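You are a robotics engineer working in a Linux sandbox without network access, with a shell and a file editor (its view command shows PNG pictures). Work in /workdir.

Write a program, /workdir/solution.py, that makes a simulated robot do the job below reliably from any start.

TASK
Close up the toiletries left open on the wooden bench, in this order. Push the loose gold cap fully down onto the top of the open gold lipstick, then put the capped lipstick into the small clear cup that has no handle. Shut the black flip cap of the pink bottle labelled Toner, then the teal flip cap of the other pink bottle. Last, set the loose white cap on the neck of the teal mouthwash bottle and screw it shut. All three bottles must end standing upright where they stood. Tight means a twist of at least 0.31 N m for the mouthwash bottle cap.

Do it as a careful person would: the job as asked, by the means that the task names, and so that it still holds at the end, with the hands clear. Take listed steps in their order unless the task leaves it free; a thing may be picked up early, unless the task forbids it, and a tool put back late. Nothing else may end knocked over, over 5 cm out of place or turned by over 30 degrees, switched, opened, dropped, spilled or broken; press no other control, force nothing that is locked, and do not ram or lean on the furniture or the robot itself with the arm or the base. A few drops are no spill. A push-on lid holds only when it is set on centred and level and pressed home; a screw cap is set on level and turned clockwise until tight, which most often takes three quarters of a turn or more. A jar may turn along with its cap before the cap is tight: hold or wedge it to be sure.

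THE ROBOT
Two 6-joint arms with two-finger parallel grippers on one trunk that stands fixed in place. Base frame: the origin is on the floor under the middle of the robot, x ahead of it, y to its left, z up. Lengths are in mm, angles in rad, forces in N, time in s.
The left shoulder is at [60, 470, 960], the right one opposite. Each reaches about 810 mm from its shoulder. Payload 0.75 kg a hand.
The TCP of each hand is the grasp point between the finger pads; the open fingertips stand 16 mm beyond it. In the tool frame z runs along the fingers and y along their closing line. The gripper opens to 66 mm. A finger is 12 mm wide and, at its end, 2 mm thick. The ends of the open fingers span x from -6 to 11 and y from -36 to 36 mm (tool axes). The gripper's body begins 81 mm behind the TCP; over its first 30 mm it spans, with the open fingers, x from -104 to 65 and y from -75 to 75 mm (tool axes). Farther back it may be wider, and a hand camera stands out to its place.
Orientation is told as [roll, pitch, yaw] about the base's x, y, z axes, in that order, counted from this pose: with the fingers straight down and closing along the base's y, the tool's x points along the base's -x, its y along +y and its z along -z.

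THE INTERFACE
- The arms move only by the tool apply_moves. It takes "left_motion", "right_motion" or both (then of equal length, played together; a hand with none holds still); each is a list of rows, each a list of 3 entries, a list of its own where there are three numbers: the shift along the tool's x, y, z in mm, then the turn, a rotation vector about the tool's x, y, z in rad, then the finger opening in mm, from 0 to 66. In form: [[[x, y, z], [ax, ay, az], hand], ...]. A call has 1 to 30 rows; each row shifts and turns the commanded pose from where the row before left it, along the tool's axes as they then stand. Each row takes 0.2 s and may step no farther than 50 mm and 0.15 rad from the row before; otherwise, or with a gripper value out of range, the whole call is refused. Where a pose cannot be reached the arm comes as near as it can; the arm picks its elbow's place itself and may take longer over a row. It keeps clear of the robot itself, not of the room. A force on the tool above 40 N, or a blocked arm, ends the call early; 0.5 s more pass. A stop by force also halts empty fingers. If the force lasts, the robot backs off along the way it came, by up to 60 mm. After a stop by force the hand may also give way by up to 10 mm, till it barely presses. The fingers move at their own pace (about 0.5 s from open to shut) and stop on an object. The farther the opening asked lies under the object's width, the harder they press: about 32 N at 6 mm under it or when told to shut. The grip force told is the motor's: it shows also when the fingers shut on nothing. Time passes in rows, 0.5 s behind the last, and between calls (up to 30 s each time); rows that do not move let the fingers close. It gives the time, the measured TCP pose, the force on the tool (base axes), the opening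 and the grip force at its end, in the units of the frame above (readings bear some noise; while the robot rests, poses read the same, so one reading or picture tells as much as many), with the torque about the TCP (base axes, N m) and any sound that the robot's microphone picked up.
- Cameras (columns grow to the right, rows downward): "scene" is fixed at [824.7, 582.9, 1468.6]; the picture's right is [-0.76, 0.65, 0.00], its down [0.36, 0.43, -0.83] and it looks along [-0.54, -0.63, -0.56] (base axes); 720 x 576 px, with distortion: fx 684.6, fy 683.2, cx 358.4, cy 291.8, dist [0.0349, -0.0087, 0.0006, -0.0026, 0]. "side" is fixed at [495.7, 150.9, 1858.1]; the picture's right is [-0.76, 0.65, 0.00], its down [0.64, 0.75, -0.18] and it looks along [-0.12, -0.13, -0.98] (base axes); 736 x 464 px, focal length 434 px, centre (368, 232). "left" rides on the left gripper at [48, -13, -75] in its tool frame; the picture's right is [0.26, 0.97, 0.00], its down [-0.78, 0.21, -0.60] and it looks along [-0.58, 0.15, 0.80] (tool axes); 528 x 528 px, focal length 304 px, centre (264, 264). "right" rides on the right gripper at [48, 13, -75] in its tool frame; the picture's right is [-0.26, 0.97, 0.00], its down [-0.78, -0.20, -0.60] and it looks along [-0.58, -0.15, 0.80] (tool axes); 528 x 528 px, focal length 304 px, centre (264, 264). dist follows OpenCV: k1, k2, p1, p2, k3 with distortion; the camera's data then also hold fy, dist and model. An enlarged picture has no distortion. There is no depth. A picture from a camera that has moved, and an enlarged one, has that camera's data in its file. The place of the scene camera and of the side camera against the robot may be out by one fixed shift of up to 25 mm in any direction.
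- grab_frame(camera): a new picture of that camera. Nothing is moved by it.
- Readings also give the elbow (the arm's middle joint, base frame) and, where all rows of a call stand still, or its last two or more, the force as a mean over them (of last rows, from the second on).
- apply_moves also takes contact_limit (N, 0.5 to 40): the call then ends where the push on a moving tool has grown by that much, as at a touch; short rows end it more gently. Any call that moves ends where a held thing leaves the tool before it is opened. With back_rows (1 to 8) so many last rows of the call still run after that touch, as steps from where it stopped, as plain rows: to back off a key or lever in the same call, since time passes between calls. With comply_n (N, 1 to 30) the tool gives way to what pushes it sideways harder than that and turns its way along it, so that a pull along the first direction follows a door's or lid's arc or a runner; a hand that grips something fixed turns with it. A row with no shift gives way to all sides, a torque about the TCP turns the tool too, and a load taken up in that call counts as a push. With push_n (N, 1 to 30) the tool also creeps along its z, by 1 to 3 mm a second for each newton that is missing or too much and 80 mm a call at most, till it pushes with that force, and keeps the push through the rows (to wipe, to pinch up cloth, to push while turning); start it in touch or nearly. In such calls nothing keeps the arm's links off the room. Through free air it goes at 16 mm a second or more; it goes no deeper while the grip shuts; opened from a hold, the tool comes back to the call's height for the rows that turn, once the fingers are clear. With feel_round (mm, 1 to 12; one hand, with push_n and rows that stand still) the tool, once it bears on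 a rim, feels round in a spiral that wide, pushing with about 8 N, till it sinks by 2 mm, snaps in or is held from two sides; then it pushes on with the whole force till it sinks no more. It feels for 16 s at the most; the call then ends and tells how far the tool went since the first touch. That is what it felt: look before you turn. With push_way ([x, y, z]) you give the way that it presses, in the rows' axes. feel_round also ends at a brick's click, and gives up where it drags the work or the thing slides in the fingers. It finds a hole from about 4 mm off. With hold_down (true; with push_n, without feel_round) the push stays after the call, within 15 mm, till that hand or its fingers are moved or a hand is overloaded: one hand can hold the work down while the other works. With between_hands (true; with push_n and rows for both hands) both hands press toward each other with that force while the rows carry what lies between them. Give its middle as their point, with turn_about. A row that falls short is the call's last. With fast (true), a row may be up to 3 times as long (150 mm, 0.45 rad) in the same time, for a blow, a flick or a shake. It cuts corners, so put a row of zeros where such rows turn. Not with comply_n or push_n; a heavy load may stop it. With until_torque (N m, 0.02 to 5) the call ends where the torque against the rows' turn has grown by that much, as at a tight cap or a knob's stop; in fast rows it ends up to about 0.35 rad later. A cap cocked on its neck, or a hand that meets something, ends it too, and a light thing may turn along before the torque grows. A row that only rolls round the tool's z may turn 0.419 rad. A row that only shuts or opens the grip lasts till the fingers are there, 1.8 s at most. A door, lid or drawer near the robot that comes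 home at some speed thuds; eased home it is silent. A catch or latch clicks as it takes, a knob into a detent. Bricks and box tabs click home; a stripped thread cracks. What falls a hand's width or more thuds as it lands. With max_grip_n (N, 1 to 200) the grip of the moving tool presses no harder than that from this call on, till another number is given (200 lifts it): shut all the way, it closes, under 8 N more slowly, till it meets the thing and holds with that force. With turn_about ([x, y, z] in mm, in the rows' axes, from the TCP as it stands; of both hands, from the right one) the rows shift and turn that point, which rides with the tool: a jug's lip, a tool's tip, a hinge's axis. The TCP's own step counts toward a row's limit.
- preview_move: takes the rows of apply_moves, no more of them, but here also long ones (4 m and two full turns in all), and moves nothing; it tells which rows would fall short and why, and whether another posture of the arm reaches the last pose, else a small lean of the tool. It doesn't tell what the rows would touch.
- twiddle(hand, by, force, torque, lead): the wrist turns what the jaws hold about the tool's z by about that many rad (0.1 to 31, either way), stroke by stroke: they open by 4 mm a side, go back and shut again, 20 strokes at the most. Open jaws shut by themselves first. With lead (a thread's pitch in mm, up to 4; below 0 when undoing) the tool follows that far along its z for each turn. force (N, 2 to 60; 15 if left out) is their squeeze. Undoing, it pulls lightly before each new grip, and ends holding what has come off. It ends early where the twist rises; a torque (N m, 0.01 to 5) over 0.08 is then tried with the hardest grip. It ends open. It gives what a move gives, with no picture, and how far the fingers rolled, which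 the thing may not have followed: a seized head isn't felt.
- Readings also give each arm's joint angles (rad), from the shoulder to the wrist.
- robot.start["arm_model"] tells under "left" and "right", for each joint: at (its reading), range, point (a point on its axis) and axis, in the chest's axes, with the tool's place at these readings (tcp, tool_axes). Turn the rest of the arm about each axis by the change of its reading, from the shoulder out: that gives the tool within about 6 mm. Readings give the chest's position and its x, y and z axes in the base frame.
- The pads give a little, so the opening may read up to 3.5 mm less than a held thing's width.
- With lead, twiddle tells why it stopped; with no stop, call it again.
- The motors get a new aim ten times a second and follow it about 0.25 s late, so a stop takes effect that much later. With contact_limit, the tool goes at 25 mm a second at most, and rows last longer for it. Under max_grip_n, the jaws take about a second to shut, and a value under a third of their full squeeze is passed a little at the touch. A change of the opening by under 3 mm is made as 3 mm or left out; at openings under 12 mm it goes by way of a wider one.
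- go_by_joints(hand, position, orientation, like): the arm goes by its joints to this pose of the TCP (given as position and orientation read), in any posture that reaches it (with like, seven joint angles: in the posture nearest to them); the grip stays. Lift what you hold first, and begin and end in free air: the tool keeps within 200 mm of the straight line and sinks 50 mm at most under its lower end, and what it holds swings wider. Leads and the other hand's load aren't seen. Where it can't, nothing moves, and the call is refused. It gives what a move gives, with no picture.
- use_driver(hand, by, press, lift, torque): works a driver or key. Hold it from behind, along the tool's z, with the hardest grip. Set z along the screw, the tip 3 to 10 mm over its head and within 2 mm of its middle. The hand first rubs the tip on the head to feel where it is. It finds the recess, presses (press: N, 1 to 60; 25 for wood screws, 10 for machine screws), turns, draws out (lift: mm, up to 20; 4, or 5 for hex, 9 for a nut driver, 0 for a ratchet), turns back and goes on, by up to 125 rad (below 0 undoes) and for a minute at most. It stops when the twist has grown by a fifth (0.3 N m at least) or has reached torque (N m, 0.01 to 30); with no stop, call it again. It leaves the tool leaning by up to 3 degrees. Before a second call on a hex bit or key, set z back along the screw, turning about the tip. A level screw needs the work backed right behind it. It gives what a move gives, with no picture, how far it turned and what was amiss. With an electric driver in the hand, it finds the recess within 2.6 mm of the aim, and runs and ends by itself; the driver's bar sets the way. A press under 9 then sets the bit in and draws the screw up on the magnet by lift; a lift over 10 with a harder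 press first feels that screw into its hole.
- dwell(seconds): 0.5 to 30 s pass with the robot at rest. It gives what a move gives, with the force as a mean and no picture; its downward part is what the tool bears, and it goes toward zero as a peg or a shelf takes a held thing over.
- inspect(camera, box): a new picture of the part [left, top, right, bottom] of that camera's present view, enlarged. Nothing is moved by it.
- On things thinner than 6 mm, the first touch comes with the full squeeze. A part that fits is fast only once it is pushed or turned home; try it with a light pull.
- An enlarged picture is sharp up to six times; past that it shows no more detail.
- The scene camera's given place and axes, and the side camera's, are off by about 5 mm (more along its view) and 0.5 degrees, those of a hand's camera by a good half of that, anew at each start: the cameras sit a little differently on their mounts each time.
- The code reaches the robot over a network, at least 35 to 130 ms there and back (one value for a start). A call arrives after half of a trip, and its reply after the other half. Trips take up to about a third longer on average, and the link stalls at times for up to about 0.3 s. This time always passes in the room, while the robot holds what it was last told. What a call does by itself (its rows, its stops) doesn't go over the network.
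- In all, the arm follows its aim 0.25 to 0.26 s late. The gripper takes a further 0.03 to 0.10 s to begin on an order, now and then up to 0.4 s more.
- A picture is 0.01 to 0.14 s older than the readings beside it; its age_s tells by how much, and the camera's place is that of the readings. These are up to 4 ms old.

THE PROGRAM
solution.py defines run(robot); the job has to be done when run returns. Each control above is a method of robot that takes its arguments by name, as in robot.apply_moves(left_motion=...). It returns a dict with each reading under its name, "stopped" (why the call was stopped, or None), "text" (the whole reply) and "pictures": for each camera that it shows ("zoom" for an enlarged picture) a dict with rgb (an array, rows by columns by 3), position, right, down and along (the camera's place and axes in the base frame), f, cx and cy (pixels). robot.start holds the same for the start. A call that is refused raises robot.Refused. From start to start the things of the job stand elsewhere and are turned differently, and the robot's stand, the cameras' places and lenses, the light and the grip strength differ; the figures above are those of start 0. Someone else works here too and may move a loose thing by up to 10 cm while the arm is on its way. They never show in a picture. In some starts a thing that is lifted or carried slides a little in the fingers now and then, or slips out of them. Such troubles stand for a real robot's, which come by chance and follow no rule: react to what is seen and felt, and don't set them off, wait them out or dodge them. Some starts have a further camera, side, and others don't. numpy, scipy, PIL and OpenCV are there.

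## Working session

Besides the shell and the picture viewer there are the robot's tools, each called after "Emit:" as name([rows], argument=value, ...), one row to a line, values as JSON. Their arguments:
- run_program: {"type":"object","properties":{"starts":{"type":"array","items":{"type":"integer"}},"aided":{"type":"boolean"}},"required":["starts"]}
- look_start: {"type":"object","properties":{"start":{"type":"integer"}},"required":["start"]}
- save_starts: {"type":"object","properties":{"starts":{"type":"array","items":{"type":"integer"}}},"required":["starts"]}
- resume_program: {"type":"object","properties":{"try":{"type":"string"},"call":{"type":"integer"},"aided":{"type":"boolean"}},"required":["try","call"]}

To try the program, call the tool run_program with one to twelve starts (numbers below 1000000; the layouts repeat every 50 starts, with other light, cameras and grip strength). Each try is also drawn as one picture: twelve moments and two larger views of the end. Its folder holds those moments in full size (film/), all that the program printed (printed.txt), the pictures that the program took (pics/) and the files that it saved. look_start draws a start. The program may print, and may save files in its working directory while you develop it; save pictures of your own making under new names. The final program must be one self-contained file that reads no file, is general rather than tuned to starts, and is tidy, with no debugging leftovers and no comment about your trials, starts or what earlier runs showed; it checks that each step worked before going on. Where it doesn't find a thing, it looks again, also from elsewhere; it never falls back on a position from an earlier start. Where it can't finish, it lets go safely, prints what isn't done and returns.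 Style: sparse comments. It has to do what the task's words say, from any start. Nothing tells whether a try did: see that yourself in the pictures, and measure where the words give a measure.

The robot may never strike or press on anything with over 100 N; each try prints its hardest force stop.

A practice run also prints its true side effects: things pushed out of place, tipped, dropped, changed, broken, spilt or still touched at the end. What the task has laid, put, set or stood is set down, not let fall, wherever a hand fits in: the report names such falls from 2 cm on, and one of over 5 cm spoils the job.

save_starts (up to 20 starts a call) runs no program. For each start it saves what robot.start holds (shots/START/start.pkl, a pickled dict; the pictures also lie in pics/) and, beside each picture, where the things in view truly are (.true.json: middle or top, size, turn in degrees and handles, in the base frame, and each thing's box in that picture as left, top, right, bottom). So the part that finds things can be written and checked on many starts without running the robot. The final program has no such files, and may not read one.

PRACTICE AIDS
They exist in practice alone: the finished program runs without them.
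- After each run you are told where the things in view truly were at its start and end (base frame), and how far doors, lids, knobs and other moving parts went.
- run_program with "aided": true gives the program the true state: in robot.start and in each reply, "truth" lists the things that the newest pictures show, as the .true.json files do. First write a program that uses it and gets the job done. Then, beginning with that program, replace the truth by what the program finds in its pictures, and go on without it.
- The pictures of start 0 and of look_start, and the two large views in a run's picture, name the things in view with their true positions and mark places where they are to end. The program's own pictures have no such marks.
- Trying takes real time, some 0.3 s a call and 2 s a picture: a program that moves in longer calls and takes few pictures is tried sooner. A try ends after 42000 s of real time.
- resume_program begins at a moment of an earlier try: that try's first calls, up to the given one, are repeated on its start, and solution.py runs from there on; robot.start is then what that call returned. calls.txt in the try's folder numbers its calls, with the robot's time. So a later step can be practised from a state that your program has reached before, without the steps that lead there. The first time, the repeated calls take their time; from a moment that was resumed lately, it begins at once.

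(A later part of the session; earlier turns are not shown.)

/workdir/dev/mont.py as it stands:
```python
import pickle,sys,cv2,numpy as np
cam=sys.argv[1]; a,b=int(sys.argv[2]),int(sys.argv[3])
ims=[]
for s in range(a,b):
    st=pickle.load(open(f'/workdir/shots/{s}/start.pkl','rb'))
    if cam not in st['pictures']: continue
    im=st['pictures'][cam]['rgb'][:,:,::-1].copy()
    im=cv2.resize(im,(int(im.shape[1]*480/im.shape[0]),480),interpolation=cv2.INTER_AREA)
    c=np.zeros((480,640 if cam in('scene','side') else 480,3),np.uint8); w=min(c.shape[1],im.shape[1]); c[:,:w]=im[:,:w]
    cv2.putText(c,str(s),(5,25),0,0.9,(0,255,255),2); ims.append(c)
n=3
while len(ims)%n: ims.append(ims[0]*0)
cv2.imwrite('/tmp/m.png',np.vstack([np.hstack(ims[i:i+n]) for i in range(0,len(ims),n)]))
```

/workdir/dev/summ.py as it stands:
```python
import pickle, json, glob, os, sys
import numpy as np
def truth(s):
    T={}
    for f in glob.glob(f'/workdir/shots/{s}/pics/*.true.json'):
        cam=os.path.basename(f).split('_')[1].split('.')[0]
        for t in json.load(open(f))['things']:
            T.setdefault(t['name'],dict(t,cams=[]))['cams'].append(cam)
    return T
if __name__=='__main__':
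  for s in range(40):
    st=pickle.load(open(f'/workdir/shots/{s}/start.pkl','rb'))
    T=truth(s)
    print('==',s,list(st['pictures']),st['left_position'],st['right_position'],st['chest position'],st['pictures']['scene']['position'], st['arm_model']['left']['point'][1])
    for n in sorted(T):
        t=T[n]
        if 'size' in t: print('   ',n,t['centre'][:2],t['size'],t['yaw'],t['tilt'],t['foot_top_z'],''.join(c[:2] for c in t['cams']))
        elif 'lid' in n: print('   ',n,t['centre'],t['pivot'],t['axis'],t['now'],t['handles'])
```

View /tmp/m.png

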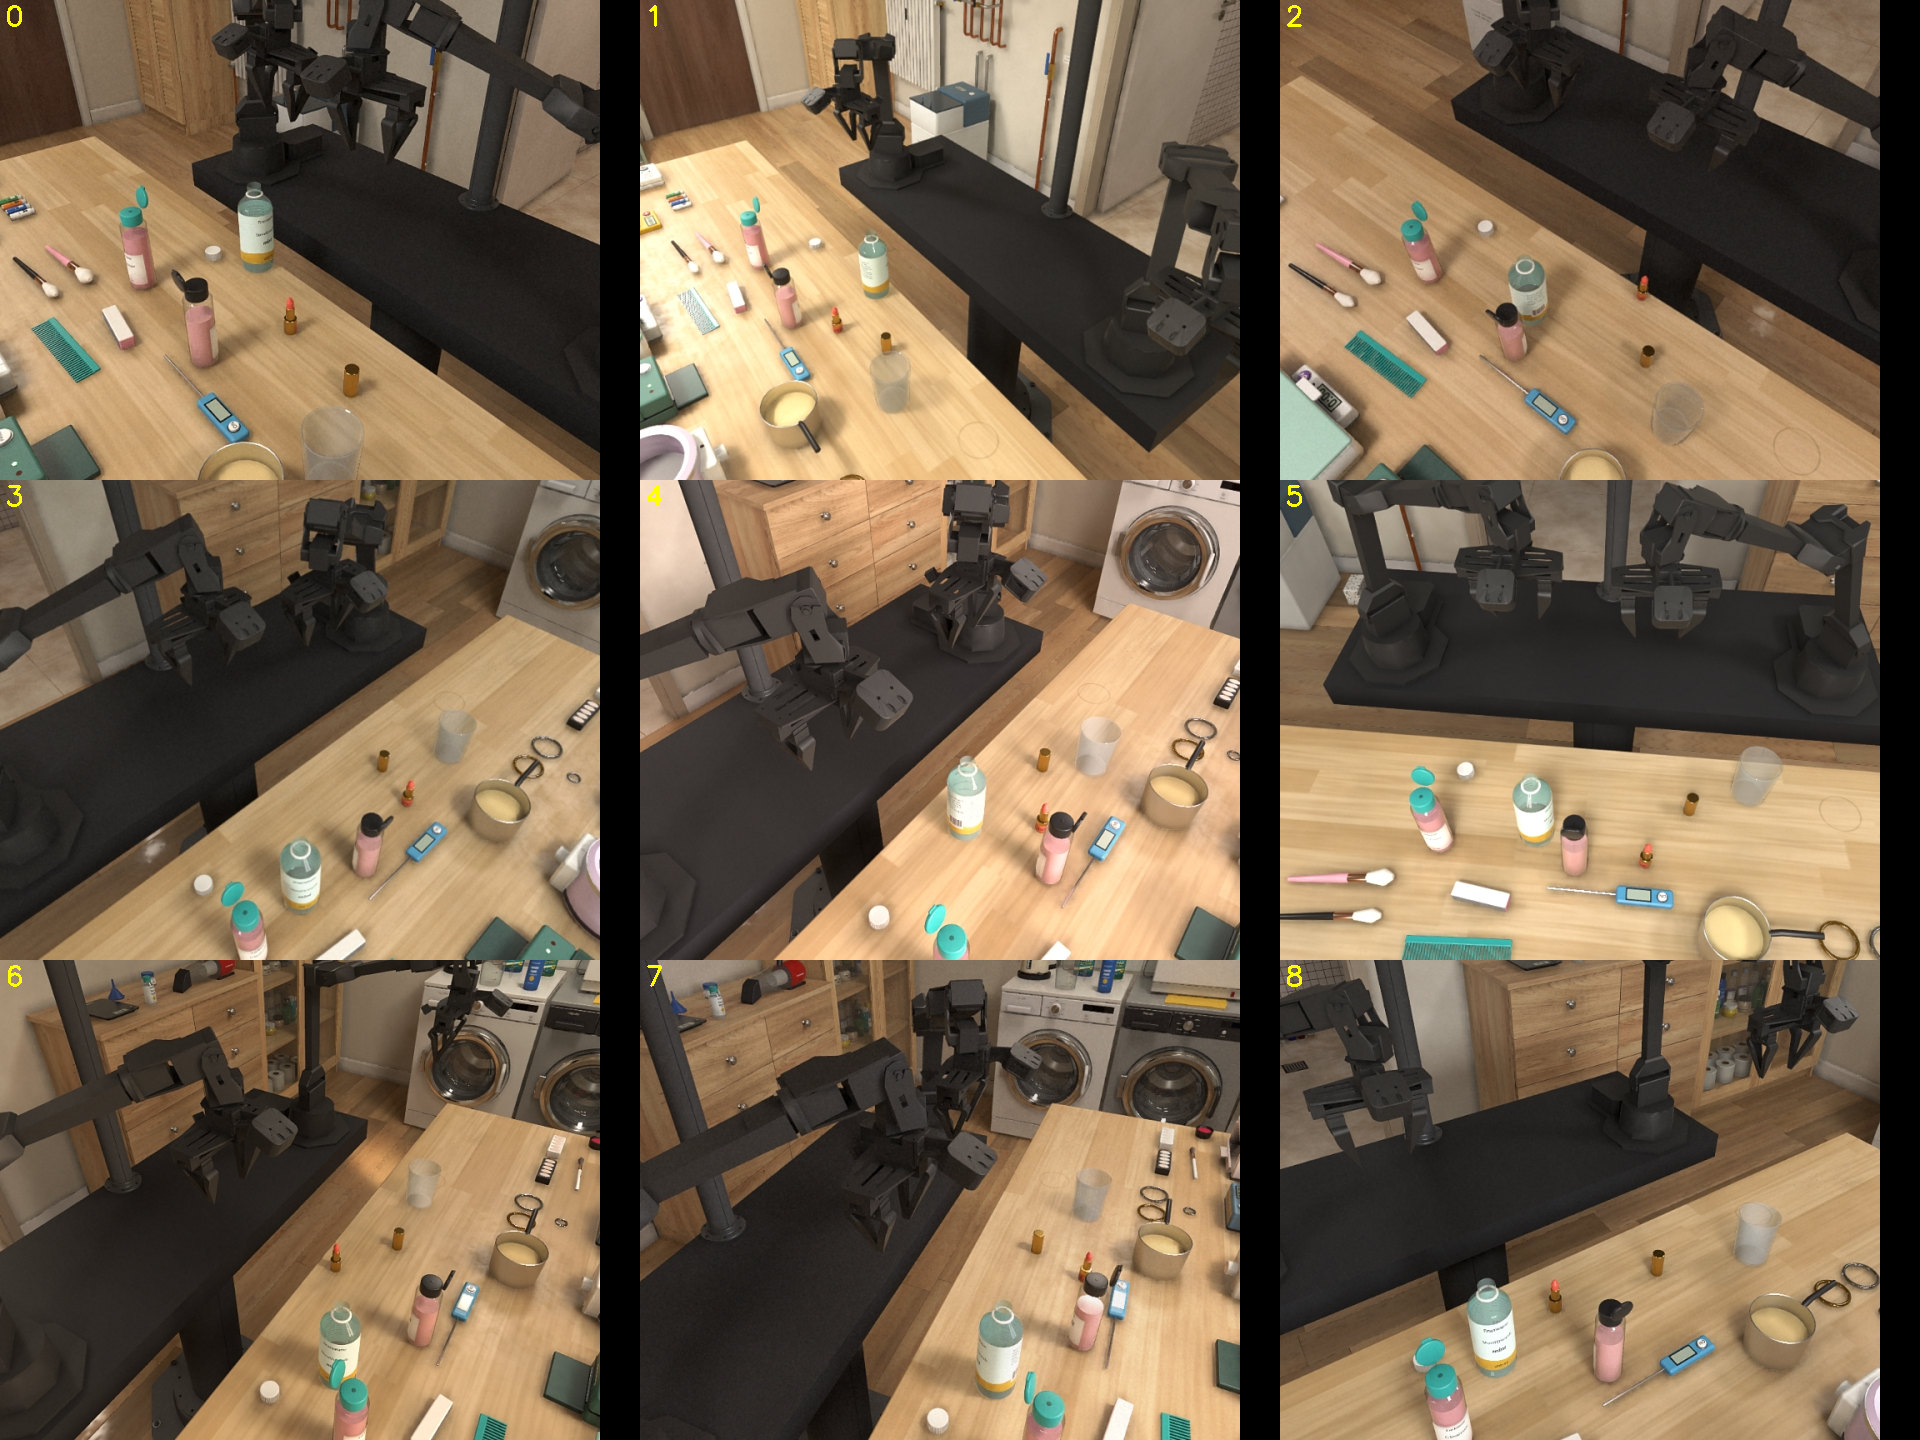

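```bash
cd /workdir; cat > dev/summ2.py <<'E'
from summ import *
for s in range(40):
    st=pickle.load(open(f'/workdir/shots/{s}/start.pkl','rb'))
    T=truth(s)
    g=lambda n: '%4d %4d'%tuple(T[n]['centre'][:2]) if n in T else '   ?    ?'
    print('%2d'%s,'S' if 'side' in st['pictures'] else '-','lip',g('lipstick'),'cap',g('lipstick cap'),'cup',g('rinsing cup'),'ton',g('toner bottle'),'cle',g('cleanser bottle'),'mw',g('mouthwash bottle'),'mc',g('mouthwash bottle cap'),'z',T['toner bottle']['foot_top_z'][0],T['toner bottle lid']['now'],T['toner bottle']['yaw'],T['cleanser bottle']['yaw'],'L',np.round(st['left_position']),'R',np.round(st['right_position']),'cam',np.round(st['pictures']['scene']['position']),round(st['pictures']['scene']['f']),st['pictures']['scene']['rgb'].shape[:2],round(st['pictures']['left']['f']),st['pictures']['left']['rgb'].shape[:2])
E
cd dev; python3 summ2.py; python3 mont.py left 0 9
```

```text
 0 S lip  403   67 cap  420  220 cup  539  305 ton  540   30 cle  520 -200 mw  332 -113 mc  380 -190 z 850.0 100.0 -90.0 90.0 L [ 275.   94. 1140.] R [ 263. -121. 1142.] cam [ 825.  583. 1469.] 685 (576, 720) 304 (528, 528)
 1 S lip  522   58 cap    ?    ? cup  523  277 ton  590  -20 cle  570 -250 mw  394    2 mc  430 -240 z 850.0 100.0 -90.0 90.0 L [ 270.  638. 1134.] R [ 310. -173. 1141.] cam [ 790.  813. 1662.] 627 (576, 720) 304 (528, 528)
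 2 S lip  366   93 cap  470  170 cup  536  259 ton  590  -20 cle  570 -250 mw  515  -47 mc  430 -240 z 850.0 100.0 -90.0 90.0 L [ 277.   89. 1141.] R [ 300. -187. 1142.] cam [ 828.  311. 1697.] 630 (576, 720) 304 (528, 528)
 3 S lip  506   89 cap  420  120 cup  488  249 ton  540  -70 cle  520 -300 mw  504 -186 mc  380 -290 z 850.0 100.0 -90.0 90.0 L [ 282.   72. 1141.] R [ 254. -139. 1165.] cam [ 773. -423. 1634.] 598 (576, 720) 304 (528, 528)
 4 S lip  487   49 cap  420  170 cup  489  233 ton  540  -20 cle  520 -250 mw  383  -30 mc  380 -240 z 850.0 100.0 -90.0 90.0 L [ 276.   90. 1141.] R [ 294. -199. 1142.] cam [ 694. -480. 1592.] 621 (576, 720) 304 (528, 528)
 5 S lip  525   95 cap  420  170 cup  372  276 ton  540  -20 cle  520 -250 mw  487  -91 mc  380 -240 z 850.0 100.0 -90.0 90.0 L [ 279.   81. 1141.] R [ 258. -132. 1142.] cam [ 887.   43. 1679.] 639 (576, 720) 304 (528, 528)
 6 S lip  390   -1 cap  470  120 cup  453  289 ton  590  -70 cle  570 -300 mw  503 -206 mc  430 -290 z 850.0 100.0 -90.0 90.0 L [ 397.  470. 1138.] R [ 302. -186. 1142.] cam [ 676. -607. 1562.] 594 (576, 720) 304 (528, 528)
 7 S lip  520  127 cap  420  170 cup  490  329 ton  540  -20 cle  520 -250 mw  434 -147 mc  380 -240 z 850.0 100.0 -90.0 90.0 L [ 276.   92. 1141.] R [ 302. -186. 1141.] cam [ 544. -604. 1529.] 618 (576, 720) 304 (528, 528)
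 8 S lip  445  -22 cap  470  170 cup  528  340 ton  590  -20 cle  570 -250 mw  486 -149 mc  430 -240 z 850.0 100.0 -90.0 90.0 L [ 397.  470. 1136.] R [ 294. -198. 1142.] cam [ 970. -319. 1568.] 686 (576, 720) 304 (528, 528)
 9 S lip  444   74 cap  470  120 cup  502  292 ton  590  -70 cle  570 -300 mw  476  -50 mc  430 -290 z 850.0 100.0 -90.0 90.0 L [ 283.   64. 1141.] R [ 303. -184. 1168.] cam [ 702.  572. 1613.] 648 (576, 720) 304 (528, 528)
10 S lip  400  108 cap  420  220 cup  461  410 ton  540   30 cle  520 -200 mw  407 -110 mc  380 -190 z 850.0 100.0 -90.0 90.0 L [ 268.  112. 1141.] R [ 274.  -98. 1141.] cam [ 786. -411. 1551.] 631 (576, 720) 304 (528, 528)
11 S lip  361    4 cap  420  170 cup  390  279 ton  540  -20 cle  520 -250 mw  440    4 mc  380 -240 z 850.0 100.0 -90.0 90.0 L [ 269.  110. 1141.] R [ 300. -189. 1141.] cam [ 954.  571. 1903.] 773 (576, 720) 304 (528, 528)
12 S lip  447   49 cap  420  170 cup  525  352 ton  540  -20 cle  520 -250 mw  378  -70 mc  380 -240 z 850.0 100.0 -90.0 90.0 L [ 269.  108. 1141.] R [ 296. -194. 1142.] cam [ 915. -222. 1622.] 667 (576, 720) 304 (528, 528)
13 S lip  507   47 cap  420  170 cup  512  239 ton  540  -20 cle  520 -250 mw  479 -113 mc  380 -240 z 850.0 100.0 -90.0 90.0 L [ 278.   83. 1141.] R [ 304. -181. 1142.] cam [ 994.  111. 1527.] 655 (576, 720) 304 (528, 528)
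14 S lip  406   21 cap  470  120 cup  404  207 ton  590  -70 cle  570 -300 mw  427 -149 mc  430 -290 z 850.0 100.0 -90.0 90.0 L [ 397.  470. 1136.] R [ 274. -225. 1142.] cam [1040.  -63. 1667.] 578 (576, 720) 304 (528, 528)
15 S lip  387  170 cap  470  170 cup  512  280 ton  590  -20 cle  570 -250 mw  563 -173 mc  430 -240 z 850.0 100.0 -90.0 90.0 L [ 277.   88. 1141.] R [ 260. -129. 1142.] cam [ 838. -604. 1942.] 773 (576, 720) 304 (528, 528)
16 S lip  544  165 cap  470  220 cup  514  401 ton  590   30 cle  570 -200 mw  440  -97 mc  430 -190 z 850.0 100.0 -90.0 90.0 L [ 264.  121. 1142.] R [ 262. -126. 1142.] cam [ 907.  437. 1660.] 611 (576, 720) 304 (528, 528)
17 S lip  371   24 cap  420  170 cup  488  116 ton  540  -20 cle  520 -250 mw  398  -75 mc  380 -240 z 850.0 100.0 -90.0 90.0 L [ 279.   83. 1140.] R [ 288. -206. 1142.] cam [ 586.  365. 1672.] 743 (576, 720) 304 (528, 528)
18 S lip  354  211 cap  420  220 cup  407  395 ton  540   30 cle  520 -200 mw  422 -118 mc  380 -190 z 850.0 100.0 -90.0 90.0 L [ 271.  104. 1140.] R [ 275.  -92. 1141.] cam [ 630. -357. 1703.] 560 (576, 720) 304 (528, 528)
19 S lip  513  208 cap    ?    ? cup  493  336 ton  590   30 cle  570 -200 mw  383  -45 mc  430 -190 z 850.0 100.0 -90.0 90.0 L [ 258.  651. 1132.] R [ 265. -118. 1141.] cam [1149.  -35. 1541.] 624 (576, 720) 304 (528, 528)
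20 S lip  539   97 cap  420  170 cup  483  370 ton  540  -20 cle  520 -250 mw  471 -142 mc  380 -240 z 850.0 100.0 -90.0 90.0 L [ 275.   94. 1141.] R [ 303. -184. 1142.] cam [ 894. -286. 1605.] 642 (576, 720) 304 (528, 528)
21 S lip  357  127 cap  420  270 cup  505  215 ton  540   80 cle  520 -150 mw  444  -55 mc  380 -140 z 850.0 100.0 -90.0 90.0 L [ 268.  110. 1141.] R [ 281.  -75. 1140.] cam [ 559.  586. 1568.] 694 (576, 720) 304 (528, 528)
22 S lip  477   83 cap  420  120 cup  524  284 ton  540  -70 cle  520 -300 mw  345 -173 mc  380 -290 z 850.0 100.0 -90.0 90.0 L [ 279.   83. 1140.] R [ 308. -177. 1170.] cam [ 595. -439. 1727.] 534 (576, 720) 304 (528, 528)
23 S lip  437  100 cap  470  170 cup  443  250 ton  590  -20 cle  570 -250 mw  483 -135 mc  430 -240 z 850.0 100.0 -90.0 90.0 L [ 280.   80. 1141.] R [ 300. -188. 1142.] cam [ 608.  553. 1641.] 690 (576, 720) 304 (528, 528)
24 S lip  467   84 cap  420  170 cup  468  282 ton  540  -20 cle  520 -250 mw  423  -13 mc  380 -240 z 850.0 100.0 -90.0 90.0 L [ 270.  107. 1141.] R [ 308. -175. 1142.] cam [ 733. -487. 1560.] 627 (576, 720) 304 (528, 528)
25 S lip  366  131 cap  420  170 cup  492  222 ton  540  -20 cle  520 -250 mw  436 -166 mc  380 -240 z 850.0 100.0 -90.0 90.0 L [ 284.   66. 1140.] R [ 310. -172. 1142.] cam [ 574.  551. 1603.] 649 (576, 720) 304 (528, 528)
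26 S lip  341   -5 cap  420  120 cup  514  276 ton  540  -70 cle  520 -300 mw  482 -208 mc  380 -290 z 850.0 100.0 -90.0 90.0 L [ 398.  470. 1137.] R [ 298. -192. 1141.] cam [1160.  721. 1754.] 773 (576, 720) 304 (528, 528)
27 S lip  484  101 cap  420  170 cup  488  342 ton  540  -20 cle  520 -250 mw  322 -160 mc  380 -240 z 850.0 100.0 -90.0 90.0 L [ 275.   94. 1141.] R [ 306. -179. 1141.] cam [1044. -416. 1904.] 773 (576, 720) 304 (528, 528)
28 S lip  519   65 cap  470  220 cup  547  321 ton  590   30 cle  570 -200 mw  422  -70 mc  430 -190 z 850.0 100.0 -90.0 90.0 L [ 271.  104. 1141.] R [ 309. -173. 1142.] cam [ 538. -408. 1703.] 576 (576, 720) 304 (528, 528)
29 S lip  382   56 cap  420  170 cup  446  353 ton  540  -20 cle  520 -250 mw  342 -119 mc  380 -240 z 850.0 100.0 -90.0 90.0 L [ 397.  470. 1137.] R [ 295. -196. 1141.] cam [ 747. -537. 1494.] 647 (576, 720) 304 (528, 528)
30 S lip  442   71 cap    ?    ? cup  480  191 ton  540  -70 cle  520 -300 mw  446 -163 mc  380 -290 z 850.0 100.0 -90.0 90.0 L [ 301.  470. 1158.] R [ 280. -218. 1142.] cam [ 961. -254. 1624.] 713 (576, 720) 304 (528, 528)
31 S lip  522  -16 cap  470  120 cup  501  251 ton  590  -70 cle  570 -300 mw  590 -219 mc  430 -290 z 850.0 100.0 -90.0 90.0 L [ 279.   82. 1141.] R [ 285. -210. 1142.] cam [1084.  224. 1466.] 613 (576, 720) 304 (528, 528)
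32 S lip  440  -17 cap  420  220 cup  521  378 ton  540   30 cle  520 -200 mw  514  -65 mc  380 -190 z 850.0 100.0 -90.0 90.0 L [ 279.   82. 1140.] R [ 267. -116. 1166.] cam [ 645. -441. 1619.] 591 (576, 720) 304 (528, 528)
33 S lip  334   10 cap  420  170 cup  448  240 ton  540  -20 cle  520 -250 mw  397  -61 mc  380 -240 z 850.0 100.0 -90.0 90.0 L [ 279.   79. 1140.] R [ 259. -131. 1142.] cam [ 239.  691. 1508.] 671 (576, 720) 304 (528, 528)
34 S lip  376  152 cap  420  220 cup  450  308 ton  540   30 cle  520 -200 mw  346  -29 mc  380 -190 z 850.0 100.0 -90.0 90.0 L [ 271.  103. 1141.] R [ 275.  -93. 1140.] cam [ 808. -455. 1462.] 699 (576, 720) 304 (528, 528)
35 S lip  480   19 cap  470  220 cup  544  253 ton  590   30 cle  570 -200 mw  478 -105 mc  430 -190 z 850.0 100.0 -90.0 90.0 L [ 269.  109. 1141.] R [ 268. -111. 1141.] cam [ 983.  199. 1570.] 693 (576, 720) 304 (528, 528)
36 S lip  343  176 cap  420  170 cup  385  330 ton  540  -20 cle  520 -250 mw  429 -104 mc  380 -240 z 850.0 100.0 -90.0 90.0 L [ 269.  112. 1141.] R [ 262. -124. 1142.] cam [1031.   52. 1538.] 616 (576, 720) 304 (528, 528)
37 S lip  424  114 cap  470  220 cup  487  307 ton  590   30 cle  570 -200 mw  558 -108 mc  430 -190 z 850.0 100.0 -90.0 90.0 L [ 276.   90. 1141.] R [ 267. -114. 1141.] cam [ 890. -291. 1594.] 646 (576, 720) 304 (528, 528)
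38 S lip  478  159 cap  420  170 cup  480  368 ton  540  -20 cle  520 -250 mw  443  -75 mc  380 -240 z 850.0 100.0 -90.0 90.0 L [ 270.  107. 1141.] R [ 263. -122. 1141.] cam [ 771. -393. 1634.] 592 (576, 720) 304 (528, 528)
39 S lip  494  135 cap  420  170 cup  512  298 ton  540  -20 cle  520 -250 mw  441 -168 mc  380 -240 z 850.0 100.0 -90.0 90.0 L [ 272.  102. 1142.] R [ 302. -186. 1142.] cam [ 779.  379. 1690.] 637 (576, 720) 304 (528, 528)
```

View /tmp/m.png

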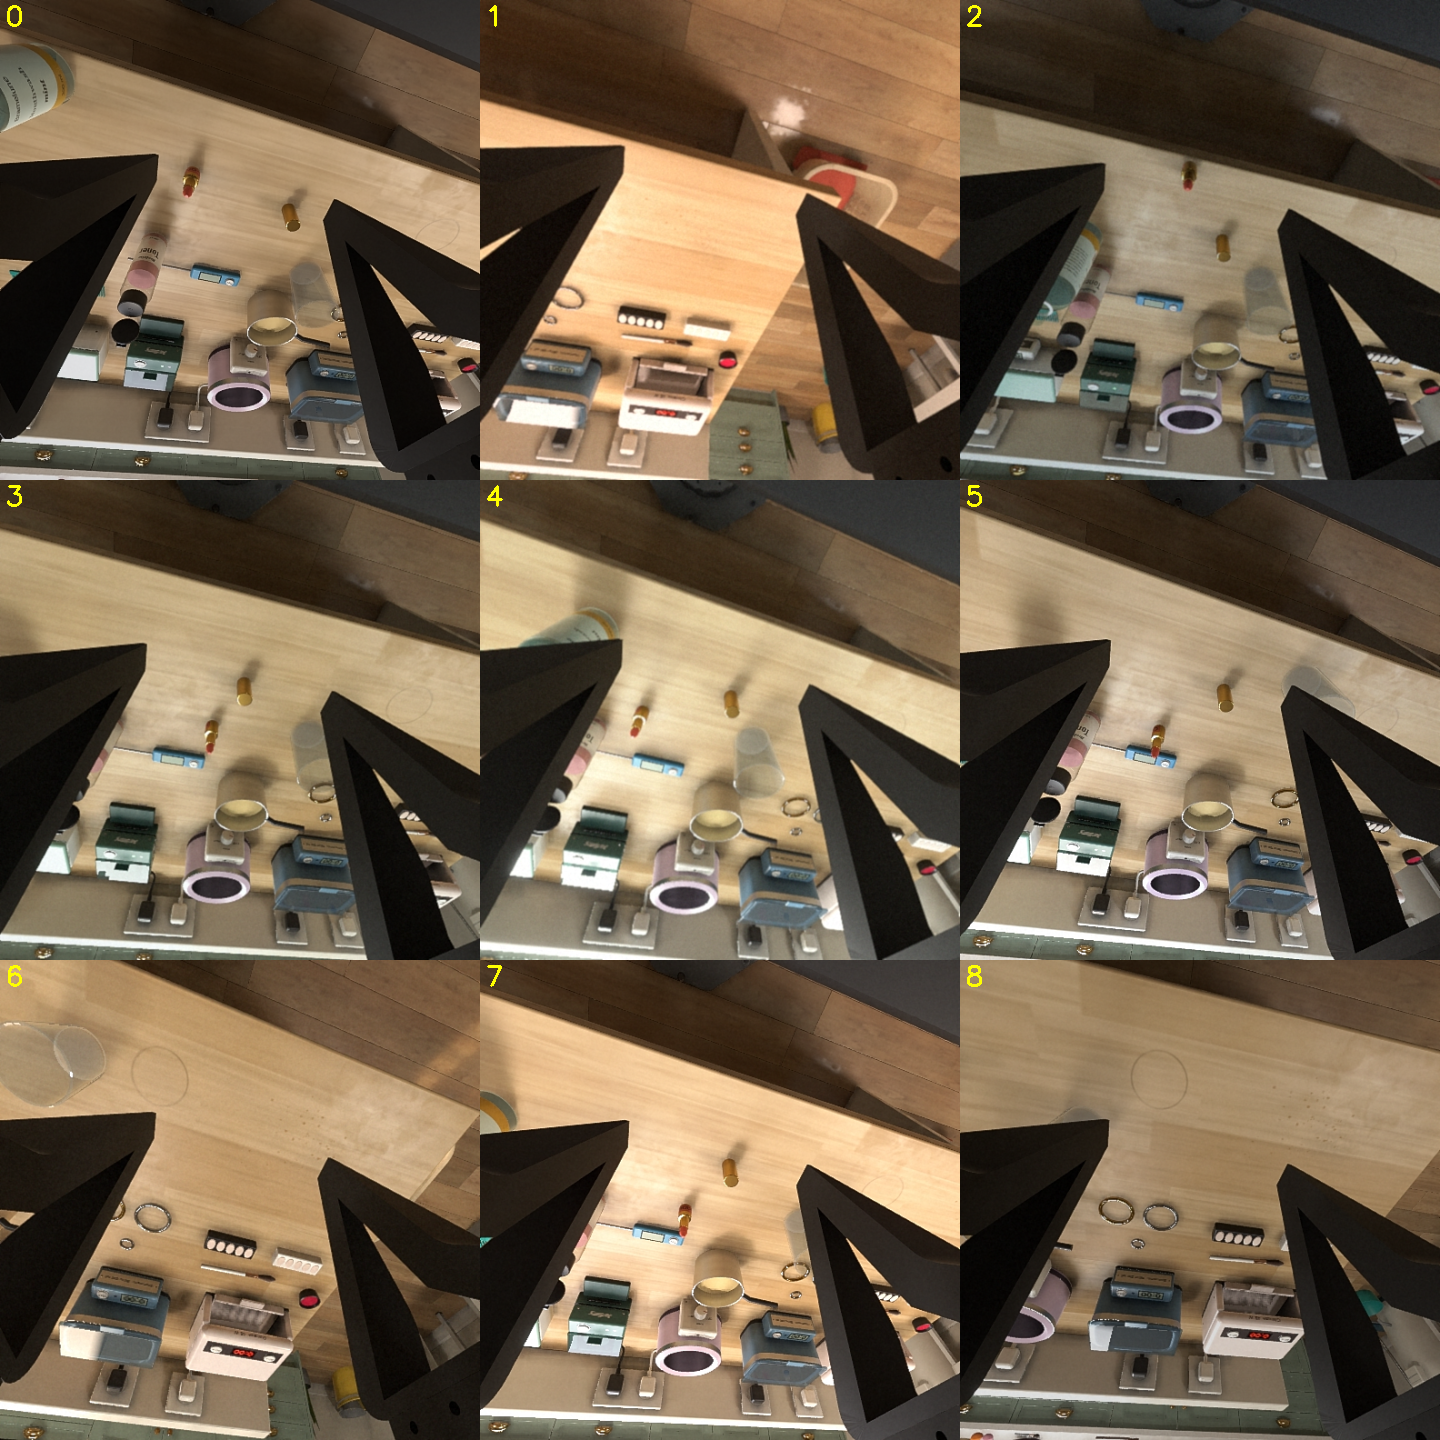

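```bash
cd /workdir; cat > solution.py <<'E'
import numpy as np, pickle, os, time
from scipy.spatial.transform import Rotation as Rot
R0=np.diag([-1.,1,-1])
def pose(r,h):
    return np.array(r[h+'_position'],float), Rot.from_euler('xyz',r[h+'_orientation']).as_matrix()@R0
def run(robot):
    print(os.getcwd(), os.listdir('.'))
    s=robot.start
    print(s.keys())
    T={t['name']:t for t in s['truth']} if isinstance(s['truth'],list) else s['truth']
    print(T)
    cam=s['pictures']['scene']
    for n in ['lipstick','lipstick cap','toner bottle lid','cleanser bottle lid','mouthwash bottle','mouthwash bottle cap','rinsing cup']:
        c=np.array(T[n]['centre'],float)
        if n=='mouthwash bottle': c[2]=1000
        d=c-cam['position']; u=cam['cx']+cam['f']*d@cam['right']/(d@cam['along']); v=cam['cy']+cam['f']*d@cam['down']/(d@cam['along'])
        b=[int(u-50),int(v-50),int(u+50),int(v+50)]
        b[3]=min(b[3],575)
        t=time.time()
        r=robot.inspect(camera='scene',box=b)
        print(n,b,time.time()-t,r['text'],{k:(v if k!='rgb' else v.shape) for k,v in r['pictures']['zoom'].items()}, list(r.keys()))
    for rows in ([[[0,0,0],[0,0,0],66]],[[[0,0,0],[0,0,0],66]]*3,[[[-30,10,0],[0,0,0],66]]*4,[[[0,0,0],[0,0,0],66]],[[[0,0,0],[0,0,0],66]],[[[0,0,30],[0,0,0],66]]*3,[[[0,0,0],[0,0,0],66]],[[[1,0,0],[0,0,0],66]],[[[1,0,0],[0,0,0],66]],[[[1,0,0],[0,0,0],66]],[[[1,0,0],[0,0,0],66]],[[[1,0,0],[0,0,0],66]],[[[1,0,0],[0,0,0],66]],[[[-1,0,0],[0,0,0],66]],[[[-1,0,0],[0,0,0],66]],[[[-1,0,0],[0,0,0],66]],[[[-1,0,0],[0,0,0],66]],[[[-1,0,0],[0,0,0],66]],[[[-1,0,0],[0,0,0],66]]):
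        t=time.time()
        r=robot.apply_moves(left_motion=rows)
        print(rows[0],len(rows),round(time.time()-t,2),r['time_s'],r['left_position'],r['left_orientation'],r['left_contact_force'],list(r['pictures']))
    print(r['text'])
    print(robot.preview_move(left_motion=[[[-100,0,0],[0,0,0],66]]))
    print(robot.grab_frame(camera='left')['text'])
    print(robot.dwell(seconds=1)['text'])
E
```

```text
(no output)
```

Emit:
run_program(starts=[0], aided=true)

```text
start 0: the program ran to its end; ended at 20 s after 29 calls; force stops 0; side effects: none; picture: runs/003_start0/film.png
truly, at the start (base frame, mm): lipstick middle [403.0, 67.0, 884.0], turned -78.0 degrees; rinsing cup middle [539.0, 305.0, 898.0], turned -80.0 degrees; toner bottle lid middle [563.0, 30.0, 1009.0], turned to 100.0 degrees (shut 0.0, open 150.0); cleanser bottle lid middle [496.0, -200.0, 1016.0], turned to 100.0 degrees (shut 0.0, open 150.0); mouthwash bottle middle [332.0, -113.0, 934.0], turned -174.0 degrees; mouthwash bottle cap middle [380.0, -190.0, 858.0], turned 90.0 degrees; lipstick cap middle [420.0, 220.0, 873.0], turned 90.0 degrees; cleanser bottle middle [520.0, -200.0, 924.0], turned 90.0 degrees; toner bottle middle [540.0, 30.0, 921.0], turned -90.0 degrees; bath thermometer power button middle [585.0, 172.0, 865.0], slid to -0.0 (shut 0.0, open 2.0); bath thermometer middle [585.0, 90.0, 857.0], turned -90.0 degrees; nail buffer middle [610.0, -110.0, 861.0], turned 82.0 degrees
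truly, at the end (base frame, mm): lipstick middle [403.0, 67.0, 884.0], turned -78.0 degrees; rinsing cup middle [539.0, 305.0, 898.0], turned -80.0 degrees; toner bottle lid middle [563.0, 30.0, 1009.0], turned to 100.0 degrees (shut 0.0, open 150.0); cleanser bottle lid middle [496.0, -200.0, 1016.0], turned to 100.0 degrees (shut 0.0, open 150.0); mouthwash bottle middle [332.0, -113.0, 934.0], turned -174.0 degrees; lipstick cap middle [420.0, 220.0, 873.0], turned 90.0 degrees; toner bottle middle [540.0, 30.0, 921.0], turned -90.0 degrees; bath thermometer power button middle [585.0, 172.0, 865.0], slid to -0.0 (shut 0.0, open 2.0); bath thermometer middle [585.0, 90.0, 857.0], turned -90.0 degrees; mouthwash bottle cap middle [380.0, -190.0, 858.0], turned 90.0 degrees; wax pot middle [640.0, 305.0, 890.0], turned -180.0 degrees; cleanser bottle middle [520.0, -200.0, 924.0], turned 90.0 degrees; nail buffer middle [610.0, -110.0, 861.0], turned 82.0 degrees; bangle middle [620.0, 435.0, 853.0], turned 90.0 degrees; wax heater dial middle [759.0, 270.0, 886.0], turned to 0.0 degrees (shut 0.0, open 140.0); comb middle [690.0, -130.0, 852.0], turned 93.0 degrees
truly, parts that move: toner bottle lid turns from 0 (shut) to 150 (open) degrees: 100 at the start, 100 to 100 on the way, 100 at the end; cleanser bottle lid turns from 0 (shut) to 150 (open) degrees: 100 at the start, 100 to 100 on the way, 100 at the end; bath thermometer power button slides from 0 (shut) to 2 (open) mm: -0 at the start, -0 to -0 on the way, -0 at the end; wax heater dial turns from 0 (shut) to 140 (open) degrees: 0 at the start, 0 to 0 on the way, 0 at the end
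': [850.0, 1018.0]}, {'name': 'lipstick cap', 'centre': [420.0, 220.0, 873.0], 'size': [21.0, 21.0, 46.0], 'yaw': 90.0, 'tilt': 0, 'foot_top_z': [850.0, 896.0]}, {'name': 'toner bottle', 'centre': [540.0, 30.0, 921.0], 'size': [42.0, 42.0, 142.0], 'yaw': -90.0, 'tilt': 0, 'foot_top_z': [850.0, 992.0]}, {'name': 'bath thermometer power button', 'centre': [585.0, 172.0, 865.0], 'handles': [[585.0, 172.0, 868.0]], 'moves': 'slides', 'axis': [0.0, 0.0, -1.0], 'now': -0.0, 'shut_open': [0.0, 2.0]}, {'name': 'bath thermometer', 'centre': [585.0, 90.0, 857.0], 'size': [200.0, 28.0, 14.0], 'yaw': -90.0, 'tilt': 0, 'foot_top_z': [850.0, 864.0]}, {'name': 'mouthwash bottle cap', 'centre': [380.0, -190.0, 858.0], 'size': [29.0, 29.0, 16.0], 'yaw': 90.0, 'tilt': 0, 'foot_top_z': [850.0, 866.0]}, {'name': 'wax pot', 'centre': [640.0, 305.0, 890.0], 'size': [94.0, 161.0, 81.0], 'yaw': -180.0, 'tilt': 0, 'foot_top_z': [850.0, 931.0]}, {'name': 'cleanser bottle', 'centre': [520.0, -200.0, 924.0], 'size': [44.0, 44.0, 149.0], 'yaw': 90.0, 'tilt': 0, 'foot_top_z': [850.0, 999.0]}, {'name': 'nail buffer', 'centre': [610.0, -110.0, 861.0], 'size': [90.0, 24.0, 22.0], 'yaw': 82.0, 'tilt': 0, 'foot_top_z': [850.0, 872.0]}, {'name': 'bangle', 'centre': [620.0, 435.0, 853.0], 'size': [63.0, 63.0, 7.0], 'yaw': 90.0, 'tilt': 0, 'foot_top_z': [850.0, 857.0]}, {'name': 'wax heater dial', 'centre': [759.0, 270.0, 886.0], 'handles': [[756.0, 270.0, 886.0]], 'moves': 'turns', 'axis': [1.0, 0.0, 0.0], 'pivot': [767.0, 270.0, 886.0], 'now': 0.0, 'shut_open': [0.0, 140.0]}, {'name': 'comb', 'centre': [690.0, -130.0, 852.0], 'size': [160.0, 38.0, 4.0], 'yaw': 93.0, 'tilt': 0, 'foot_top_z': [850.0, 854.0]}], 'pictures': {}}
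taken
time_s: 19.8
left_position: [383.0, 130.9, 1045.3]
left_orientation: [0.012, 0.011, -0.002]
left_contact_force: [-9.9, 8.5, -8.2]
left_mean force: [-9.89, 9.87, -9.43]
left_moment: [-0.3, -0.22, 0.04]
left_opening: 65.9
left_grip_force: 0.0
left_joint angles: [0.81, 0.405, 0.0, 1.056, 0.0, 1.696, 0.808]
left_elbow: [179.0, 345.0, 1211.9]
right_position: [262.9, -121.3, 1142.6]
right_orientation: [-0.01, 0.005, 0.002]
right_contact_force: [-1.0, -2.4, -2.6]
right_mean force: [-0.94, -2.01, -1.77]
right_moment: [0.09, 0.01, 0.03]
right_opening: 65.9
right_grip_force: 0.0
right_joint angles: [1.044, 0.222, 0.0, 1.0, 0.0, 1.932, 1.042]
right_elbow: [122.1, -363.2, 1240.0]
chest position: [0.1, -0.0, 960.0]
chest axes: [[1.0, 0.0, 0.0], [0.0, 1.0, 0.0], [0.0, 0.0, 1.0]]
```

```bash
cd /workdir; ls runs/003_start0 runs/003_start0/*/ | head -80; cut -c1-420 runs/003_start0/printed.txt | head -60; cat runs/003_start0/calls.txt | head -12
```

```text
runs/003_start0:
calls.txt
film
film.png
pics
printed.txt
solution.py

runs/003_start0/film/:
00_0s.png
01_0s.png
02_5s.png
03_5s.png
04_5s.png
05_11s.png
06_11s.png
07_16s.png
08_16s.png
09_16s.png
10_20s.png
11_20s.png

runs/003_start0/pics/:
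000_left.json
000_left.png
000_right.json
000_right.png
000_scene.json
000_scene.png
000_side.json
000_side.png
001_zoom.json
001_zoom.png
002_zoom.json
002_zoom.png
003_zoom.json
003_zoom.png
004_zoom.json
004_zoom.png
005_zoom.json
005_zoom.png
006_zoom.json
006_zoom.png
007_zoom.json
007_zoom.png
031_left.json
031_left.png
/workdir/runs/003_start0 ['.link', 'solution.py', 'printed.txt', 'pics']
dict_keys(['stopped', 'text', 'time_s', 'left_position', 'left_orientation', 'left_contact_force', 'left_moment', 'left_opening', 'left_grip_force', 'left_joint angles', 'left_elbow', 'right_position', 'right_orientation', 'right_contact_force', 'right_moment', 'right_opening', 'right_grip_force', 'right_joint angles', 'right_elbow', 'chest position', 'chest axes', 'truth', 'pictures', 'arm_model'])
{'lipstick': {'name': 'lipstick', 'centre': [403.0, 67.0, 884.0], 'size': [21.0, 21.0, 68.0], 'yaw': -78.0, 'tilt': 0, 'foot_top_z': [850.0, 918.0]}, 'rinsing cup': {'name': 'rinsing cup', 'centre': [539.0, 305.0, 898.0], 'size': [72.0, 72.0, 95.0], 'yaw': -80.0, 'tilt': 0, 'foot_top_z': [850.0, 945.0]}, 'toner bottle lid': {'name': 'toner bottle lid', 'centre': [563.0, 30.0, 1009.0], 'handles': [[567.0, 30.0, 1026.0
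lipstick [297, 326, 397, 426] 0.6726088523864746 5.78 times; it has an f, cx and cy of its own {'position': array([ 824.7,  582.9, 1468.6]), 'right': array([-0.7602,  0.6497,  0.    ]), 'down': array([ 0.365 ,  0.427 , -0.8273]), 'along': array([-0.5375, -0.6289, -0.5618]), 'f': 3958.5, 'cx': 425.5, 'cy': -197.9, 'age_s': 0.071, 'rgb': (579, 720, 3)} ['stopped', 'text', '5.78 times; it has an f, cx and cy of its own'
lipstick cap [371, 408, 471, 508] 0.5562856197357178 5.81 times; it has an f, cx and cy of its own {'position': array([ 824.7,  582.9, 1468.6]), 'right': array([-0.7602,  0.6497,  0.    ]), 'down': array([ 0.365 ,  0.427 , -0.8273]), 'along': array([-0.5375, -0.6289, -0.5618]), 'f': 3977.8, 'cx': -3.8, 'cy': -675.5, 'age_s': 0.067, 'rgb': (579, 720, 3)} ['stopped', 'text', '5.81 times; it has an f, cx and cy of its o
toner bottle lid [161, 286, 261, 386] 0.6311900615692139 5.79 times; it has an f, cx and cy of its own {'position': array([ 824.7,  582.9, 1468.6]), 'right': array([-0.7602,  0.6497,  0.    ]), 'down': array([ 0.365 ,  0.427 , -0.8273]), 'along': array([-0.5375, -0.6289, -0.5618]), 'f': 3961.7, 'cx': 1209.2, 'cy': 33.7, 'age_s': 0.054, 'rgb': (579, 720, 3)} ['stopped', 'text', '5.79 times; it has an f, cx and cy of i
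cleanser bottle lid [116, 182, 216, 282] 0.5840301513671875 5.79 times; it has an f, cx and cy of its own {'position': array([ 824.7,  582.9, 1468.6]), 'right': array([-0.7602,  0.6497,  0.    ]), 'down': array([ 0.365 ,  0.427 , -0.8273]), 'along': array([-0.5375, -0.6289, -0.5618]), 'f': 3964.9, 'cx': 1467.9, 'cy': 635.4, 'age_s': 0.05, 'rgb': (579, 720, 3)} ['stopped', 'text', '5.79 times; it has an f, cx and cy o
mouthwash bottle [253, 178, 353, 278] 0.9332988262176514 5.78 times; it has an f, cx and cy of its own {'position': array([ 824.7,  582.9, 1468.6]), 'right': array([-0.7602,  0.6497,  0.    ]), 'down': array([ 0.365 ,  0.427 , -0.8273]), 'along': array([-0.5375, -0.6289, -0.5618]), 'f': 3955.3, 'cx': 679.2, 'cy': 658.3, 'age_s': 0.047, 'rgb': (579, 720, 3)} ['stopped', 'text', '5.78 times; it has an f, cx and cy of i
mouthwash bottle cap [203, 250, 303, 350] 0.5969834327697754 5.78 times; it has an f, cx and cy of its own {'position': array([ 824.7,  582.9, 1468.6]), 'right': array([-0.7602,  0.6497,  0.    ]), 'down': array([ 0.365 ,  0.427 , -0.8273]), 'along': array([-0.5375, -0.6289, -0.5618]), 'f': 3955.3, 'cx': 967.1, 'cy': 241.8, 'age_s': 0.043, 'rgb': (579, 720, 3)} ['stopped', 'text', '5.78 times; it has an f, cx and cy 
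rinsing cup [347, 504, 447, 575] 0.6195971965789795 7.22 times; it has an f, cx and cy of its own {'position': array([ 824.7,  582.9, 1468.6]), 'right': array([-0.7602,  0.6497,  0.    ]), 'down': array([ 0.365 ,  0.427 , -0.8273]), 'along': array([-0.5375, -0.6289, -0.5618]), 'f': 4942.1, 'cx': 80.9, 'cy': -1493.2, 'age_s': 0.04, 'rgb': (579, 720, 3)} ['stopped', 'text', '7.22 times; it has an f, cx and cy of its ow
[[0, 0, 0], [0, 0, 0], 66] 1 0.77 1.7 [274.9, 93.8, 1140.7] [0.012, 0.005, 0.0] [-7.3, 12.2, -14.1] []
[[0, 0, 0], [0, 0, 0], 66] 3 1.15 2.9 [274.9, 93.8, 1140.9] [0.012, 0.005, 0.0] [-7.4, 12.1, -11.5] []
[[-30, 10, 0], [0, 0, 0], 66] 4 1.44 4.4 [382.3, 131.3, 1141.5] [0.007, 0.007, 0.0] [-3.8, 3.3, -1.5] []
[[0, 0, 0], [0, 0, 0], 66] 1 0.78 5.2 [384.0, 130.1, 1138.2] [0.009, 0.009, -0.002] [7.3, -7.6, 8.5] []
[[0, 0, 0], [0, 0, 0], 66] 1 1.02 6.0 [384.1, 130.1, 1138.1] [0.009, 0.009, -0.002] [7.4, -7.4, 7.3] []
[[0, 0, 30], [0, 0, 0], 66] 3 1.2 7.3 [385.3, 129.1, 1039.8] [0.023, 0.023, -0.002] [18.2, -20.2, 8.2] []
[[0, 0, 0], [0, 0, 0], 66] 1 0.76 8.1 [385.0, 129.5, 1039.5] [0.023, 0.023, -0.002] [17.2, -18.9, 8.9] []
[[1, 0, 0], [0, 0, 0], 66] 1 0.81 8.9 [384.8, 130.1, 1039.5] [0.023, 0.021, -0.002] [17.7, -20.5, 8.8] []
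[[1, 0, 0], [0, 0, 0], 66] 1 0.79 9.7 [384.5, 130.5, 1039.6] [0.023, 0.021, -0.002] [19.0, -18.6, 9.1] []
[[1, 0, 0], [0, 0, 0], 66] 1 0.8 10.6 [383.5, 130.4, 1038.9] [0.021, 0.021, -0.002] [17.5, -18.1, 8.6] []
[[1, 0, 0], [0, 0, 0], 66] 1 0.98 11.4 [382.1, 131.0, 1039.3] [0.023, 0.021, -0.004] [17.6, -17.5, 8.9] []
[[1, 0, 0], [0, 0, 0], 66] 1 0.71 12.2 [381.1, 130.8, 1039.3] [0.023, 0.021, -0.005] [18.3, -18.7, 7.9] []
[[1, 0, 0], [0, 0, 0], 66] 1 0.71 13.0 [379.9, 131.0, 1039.5] [0.023, 0.021, -0.005] [18.3, -18.7, 8.6] []
[[-1, 0, 0], [0, 0, 0], 66] 1 0.73 13.8 [379.8, 131.1, 1039.5] [0.023, 0.021, -0.005] [3.0, -4.3, -2.2] []
[[-1, 0, 0], [0, 0, 0], 66] 1 0.75 14.7 [379.8, 131.1, 1039.7] [0.021, 0.021, -0.005] [2.6, -4.1, -1.4] []
[[-1, 0, 0], [0, 0, 0], 66] 1 0.79 15.5 [380.2, 131.4, 1040.0] [0.021, 0.019, -0.003] [-2.4, 1.1, -5.1] []
[[-1, 0, 0], [0, 0, 0], 66] 1 0.74 16.3 [381.1, 131.5, 1041.2] [0.02, 0.017, -0.002] [-9.1, 7.7, -10.5] []
[[-1, 0, 0], [0, 0, 0], 66] 1 1.01 17.1 [382.0, 131.2, 1042.5] [0.016, 0.014, -0.002] [-10.2, 9.2, -10.3] []
[[-1, 0, 0], [0, 0, 0], 66] 1 0.73 17.9 [382.6, 131.3, 1044.7] [0.012, 0.012, -0.002] [-11.5, 11.5, -10.8] []
time_s: 17.9
left_position: [382.6, 131.3, 1044.7]
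left_orientation: [0.012, 0.012, -0.002]
left_contact_force: [-11.5, 11.5, -10.8]
left_moment: [-0.35, -0.26, 0.04]
left_opening: 65.9
left_grip_force: 0.2
left_joint angles: [0.81, 0.405, 0.0, 1.058, 0.0, 1.695, 0.808]
left_elbow: [179.0, 345.0, 1211.9]
right_position: [262.9, -121.3, 1142.6]
right_orientation: [-0.01, 0.005, 0.002]
right_contact_force: [-1.3, -2.1, -2.1]
right_moment: [0.11, -0.02, 0.01]
right_opening: 65.9
right_grip_force: 0.0
right_joint angles: [1.044, 0.222, 0.0, 1.0, 0.0, 1.932, 1.042]
right_elbow: [122.1, -363.2, 1240.0]
left joints allow a turn about the tool's z of: [3.84, -2.094]
chest position: [0.1, -0.0, 960.0]
chest axes: [[1.0, 0.0, 0.0], [0.0, 1.0, 0.0], [0.0, 0.0, 1.0]]
{'stopped': None, 'text': 'left hand would fall short: row 1 (row 1: the arm is stretched; short by 16.0 mm and 0.0 rad; no clear posture reaches the last pose from here; it does with the tool turned by [-0.524, 0.0, 0.0] rad about the base axes)', 'left hand would fall short': 'row 1 (row 1: the arm is stretched; short by 16.0 mm and 0.0 rad; no clear posture reaches the last pose from here; it does with the tool tu
taken
time_s: 19.8
left_position: [383.0, 130.9, 1045.3]
left_orientation: [0.012, 0.011, -0.002]
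left_contact_force: [-9.9, 8.5, -8.2]
left_mean force: [-9.89, 9.87, -9.43]
left_moment: [-0.3, -0.22, 0.04]
left_opening: 65.9
left_grip_force: 0.0
left_joint angles: [0.81, 0.405, 0.0, 1.056, 0.0, 1.696, 0.808]
1 0.1 s inspect
2 0.2 s inspect
3 0.3 s inspect
4 0.5 s inspect
5 0.6 s inspect
6 0.7 s inspect
7 0.9 s inspect
8 1.7 s apply_moves
9 2.9 s apply_moves
10 4.4 s apply_moves
11 5.2 s apply_moves
12 6.0 s apply_moves
```

```bash
cd /workdir; cat > dev/tile.py <<'E'
import sys,cv2,numpy as np,os
# usage: tile.py ncols height files...
n=int(sys.argv[1]); H=int(sys.argv[2]); ims=[]
for f in sys.argv[3:]:
    im=cv2.imread(f); im=cv2.resize(im,(int(im.shape[1]*H/im.shape[0]),H),interpolation=cv2.INTER_AREA)
    cv2.putText(im,os.path.basename(f)[:-4],(4,16),0,0.55,(0,255,255),1); ims.append(im)
W=max(i.shape[1] for i in ims)
ims=[np.pad(i,((0,0),(0,W-i.shape[1]),(0,0))) for i in ims]
while len(ims)%n: ims.append(ims[0]*0)
cv2.imwrite('/tmp/m.png',np.vstack([np.hstack(ims[i:i+n]) for i in range(0,len(ims),n)]))
E
python3 dev/tile.py 3 480 runs/003_start0/pics/00[1-6]_zoom.png
```

```text
(no output)
```

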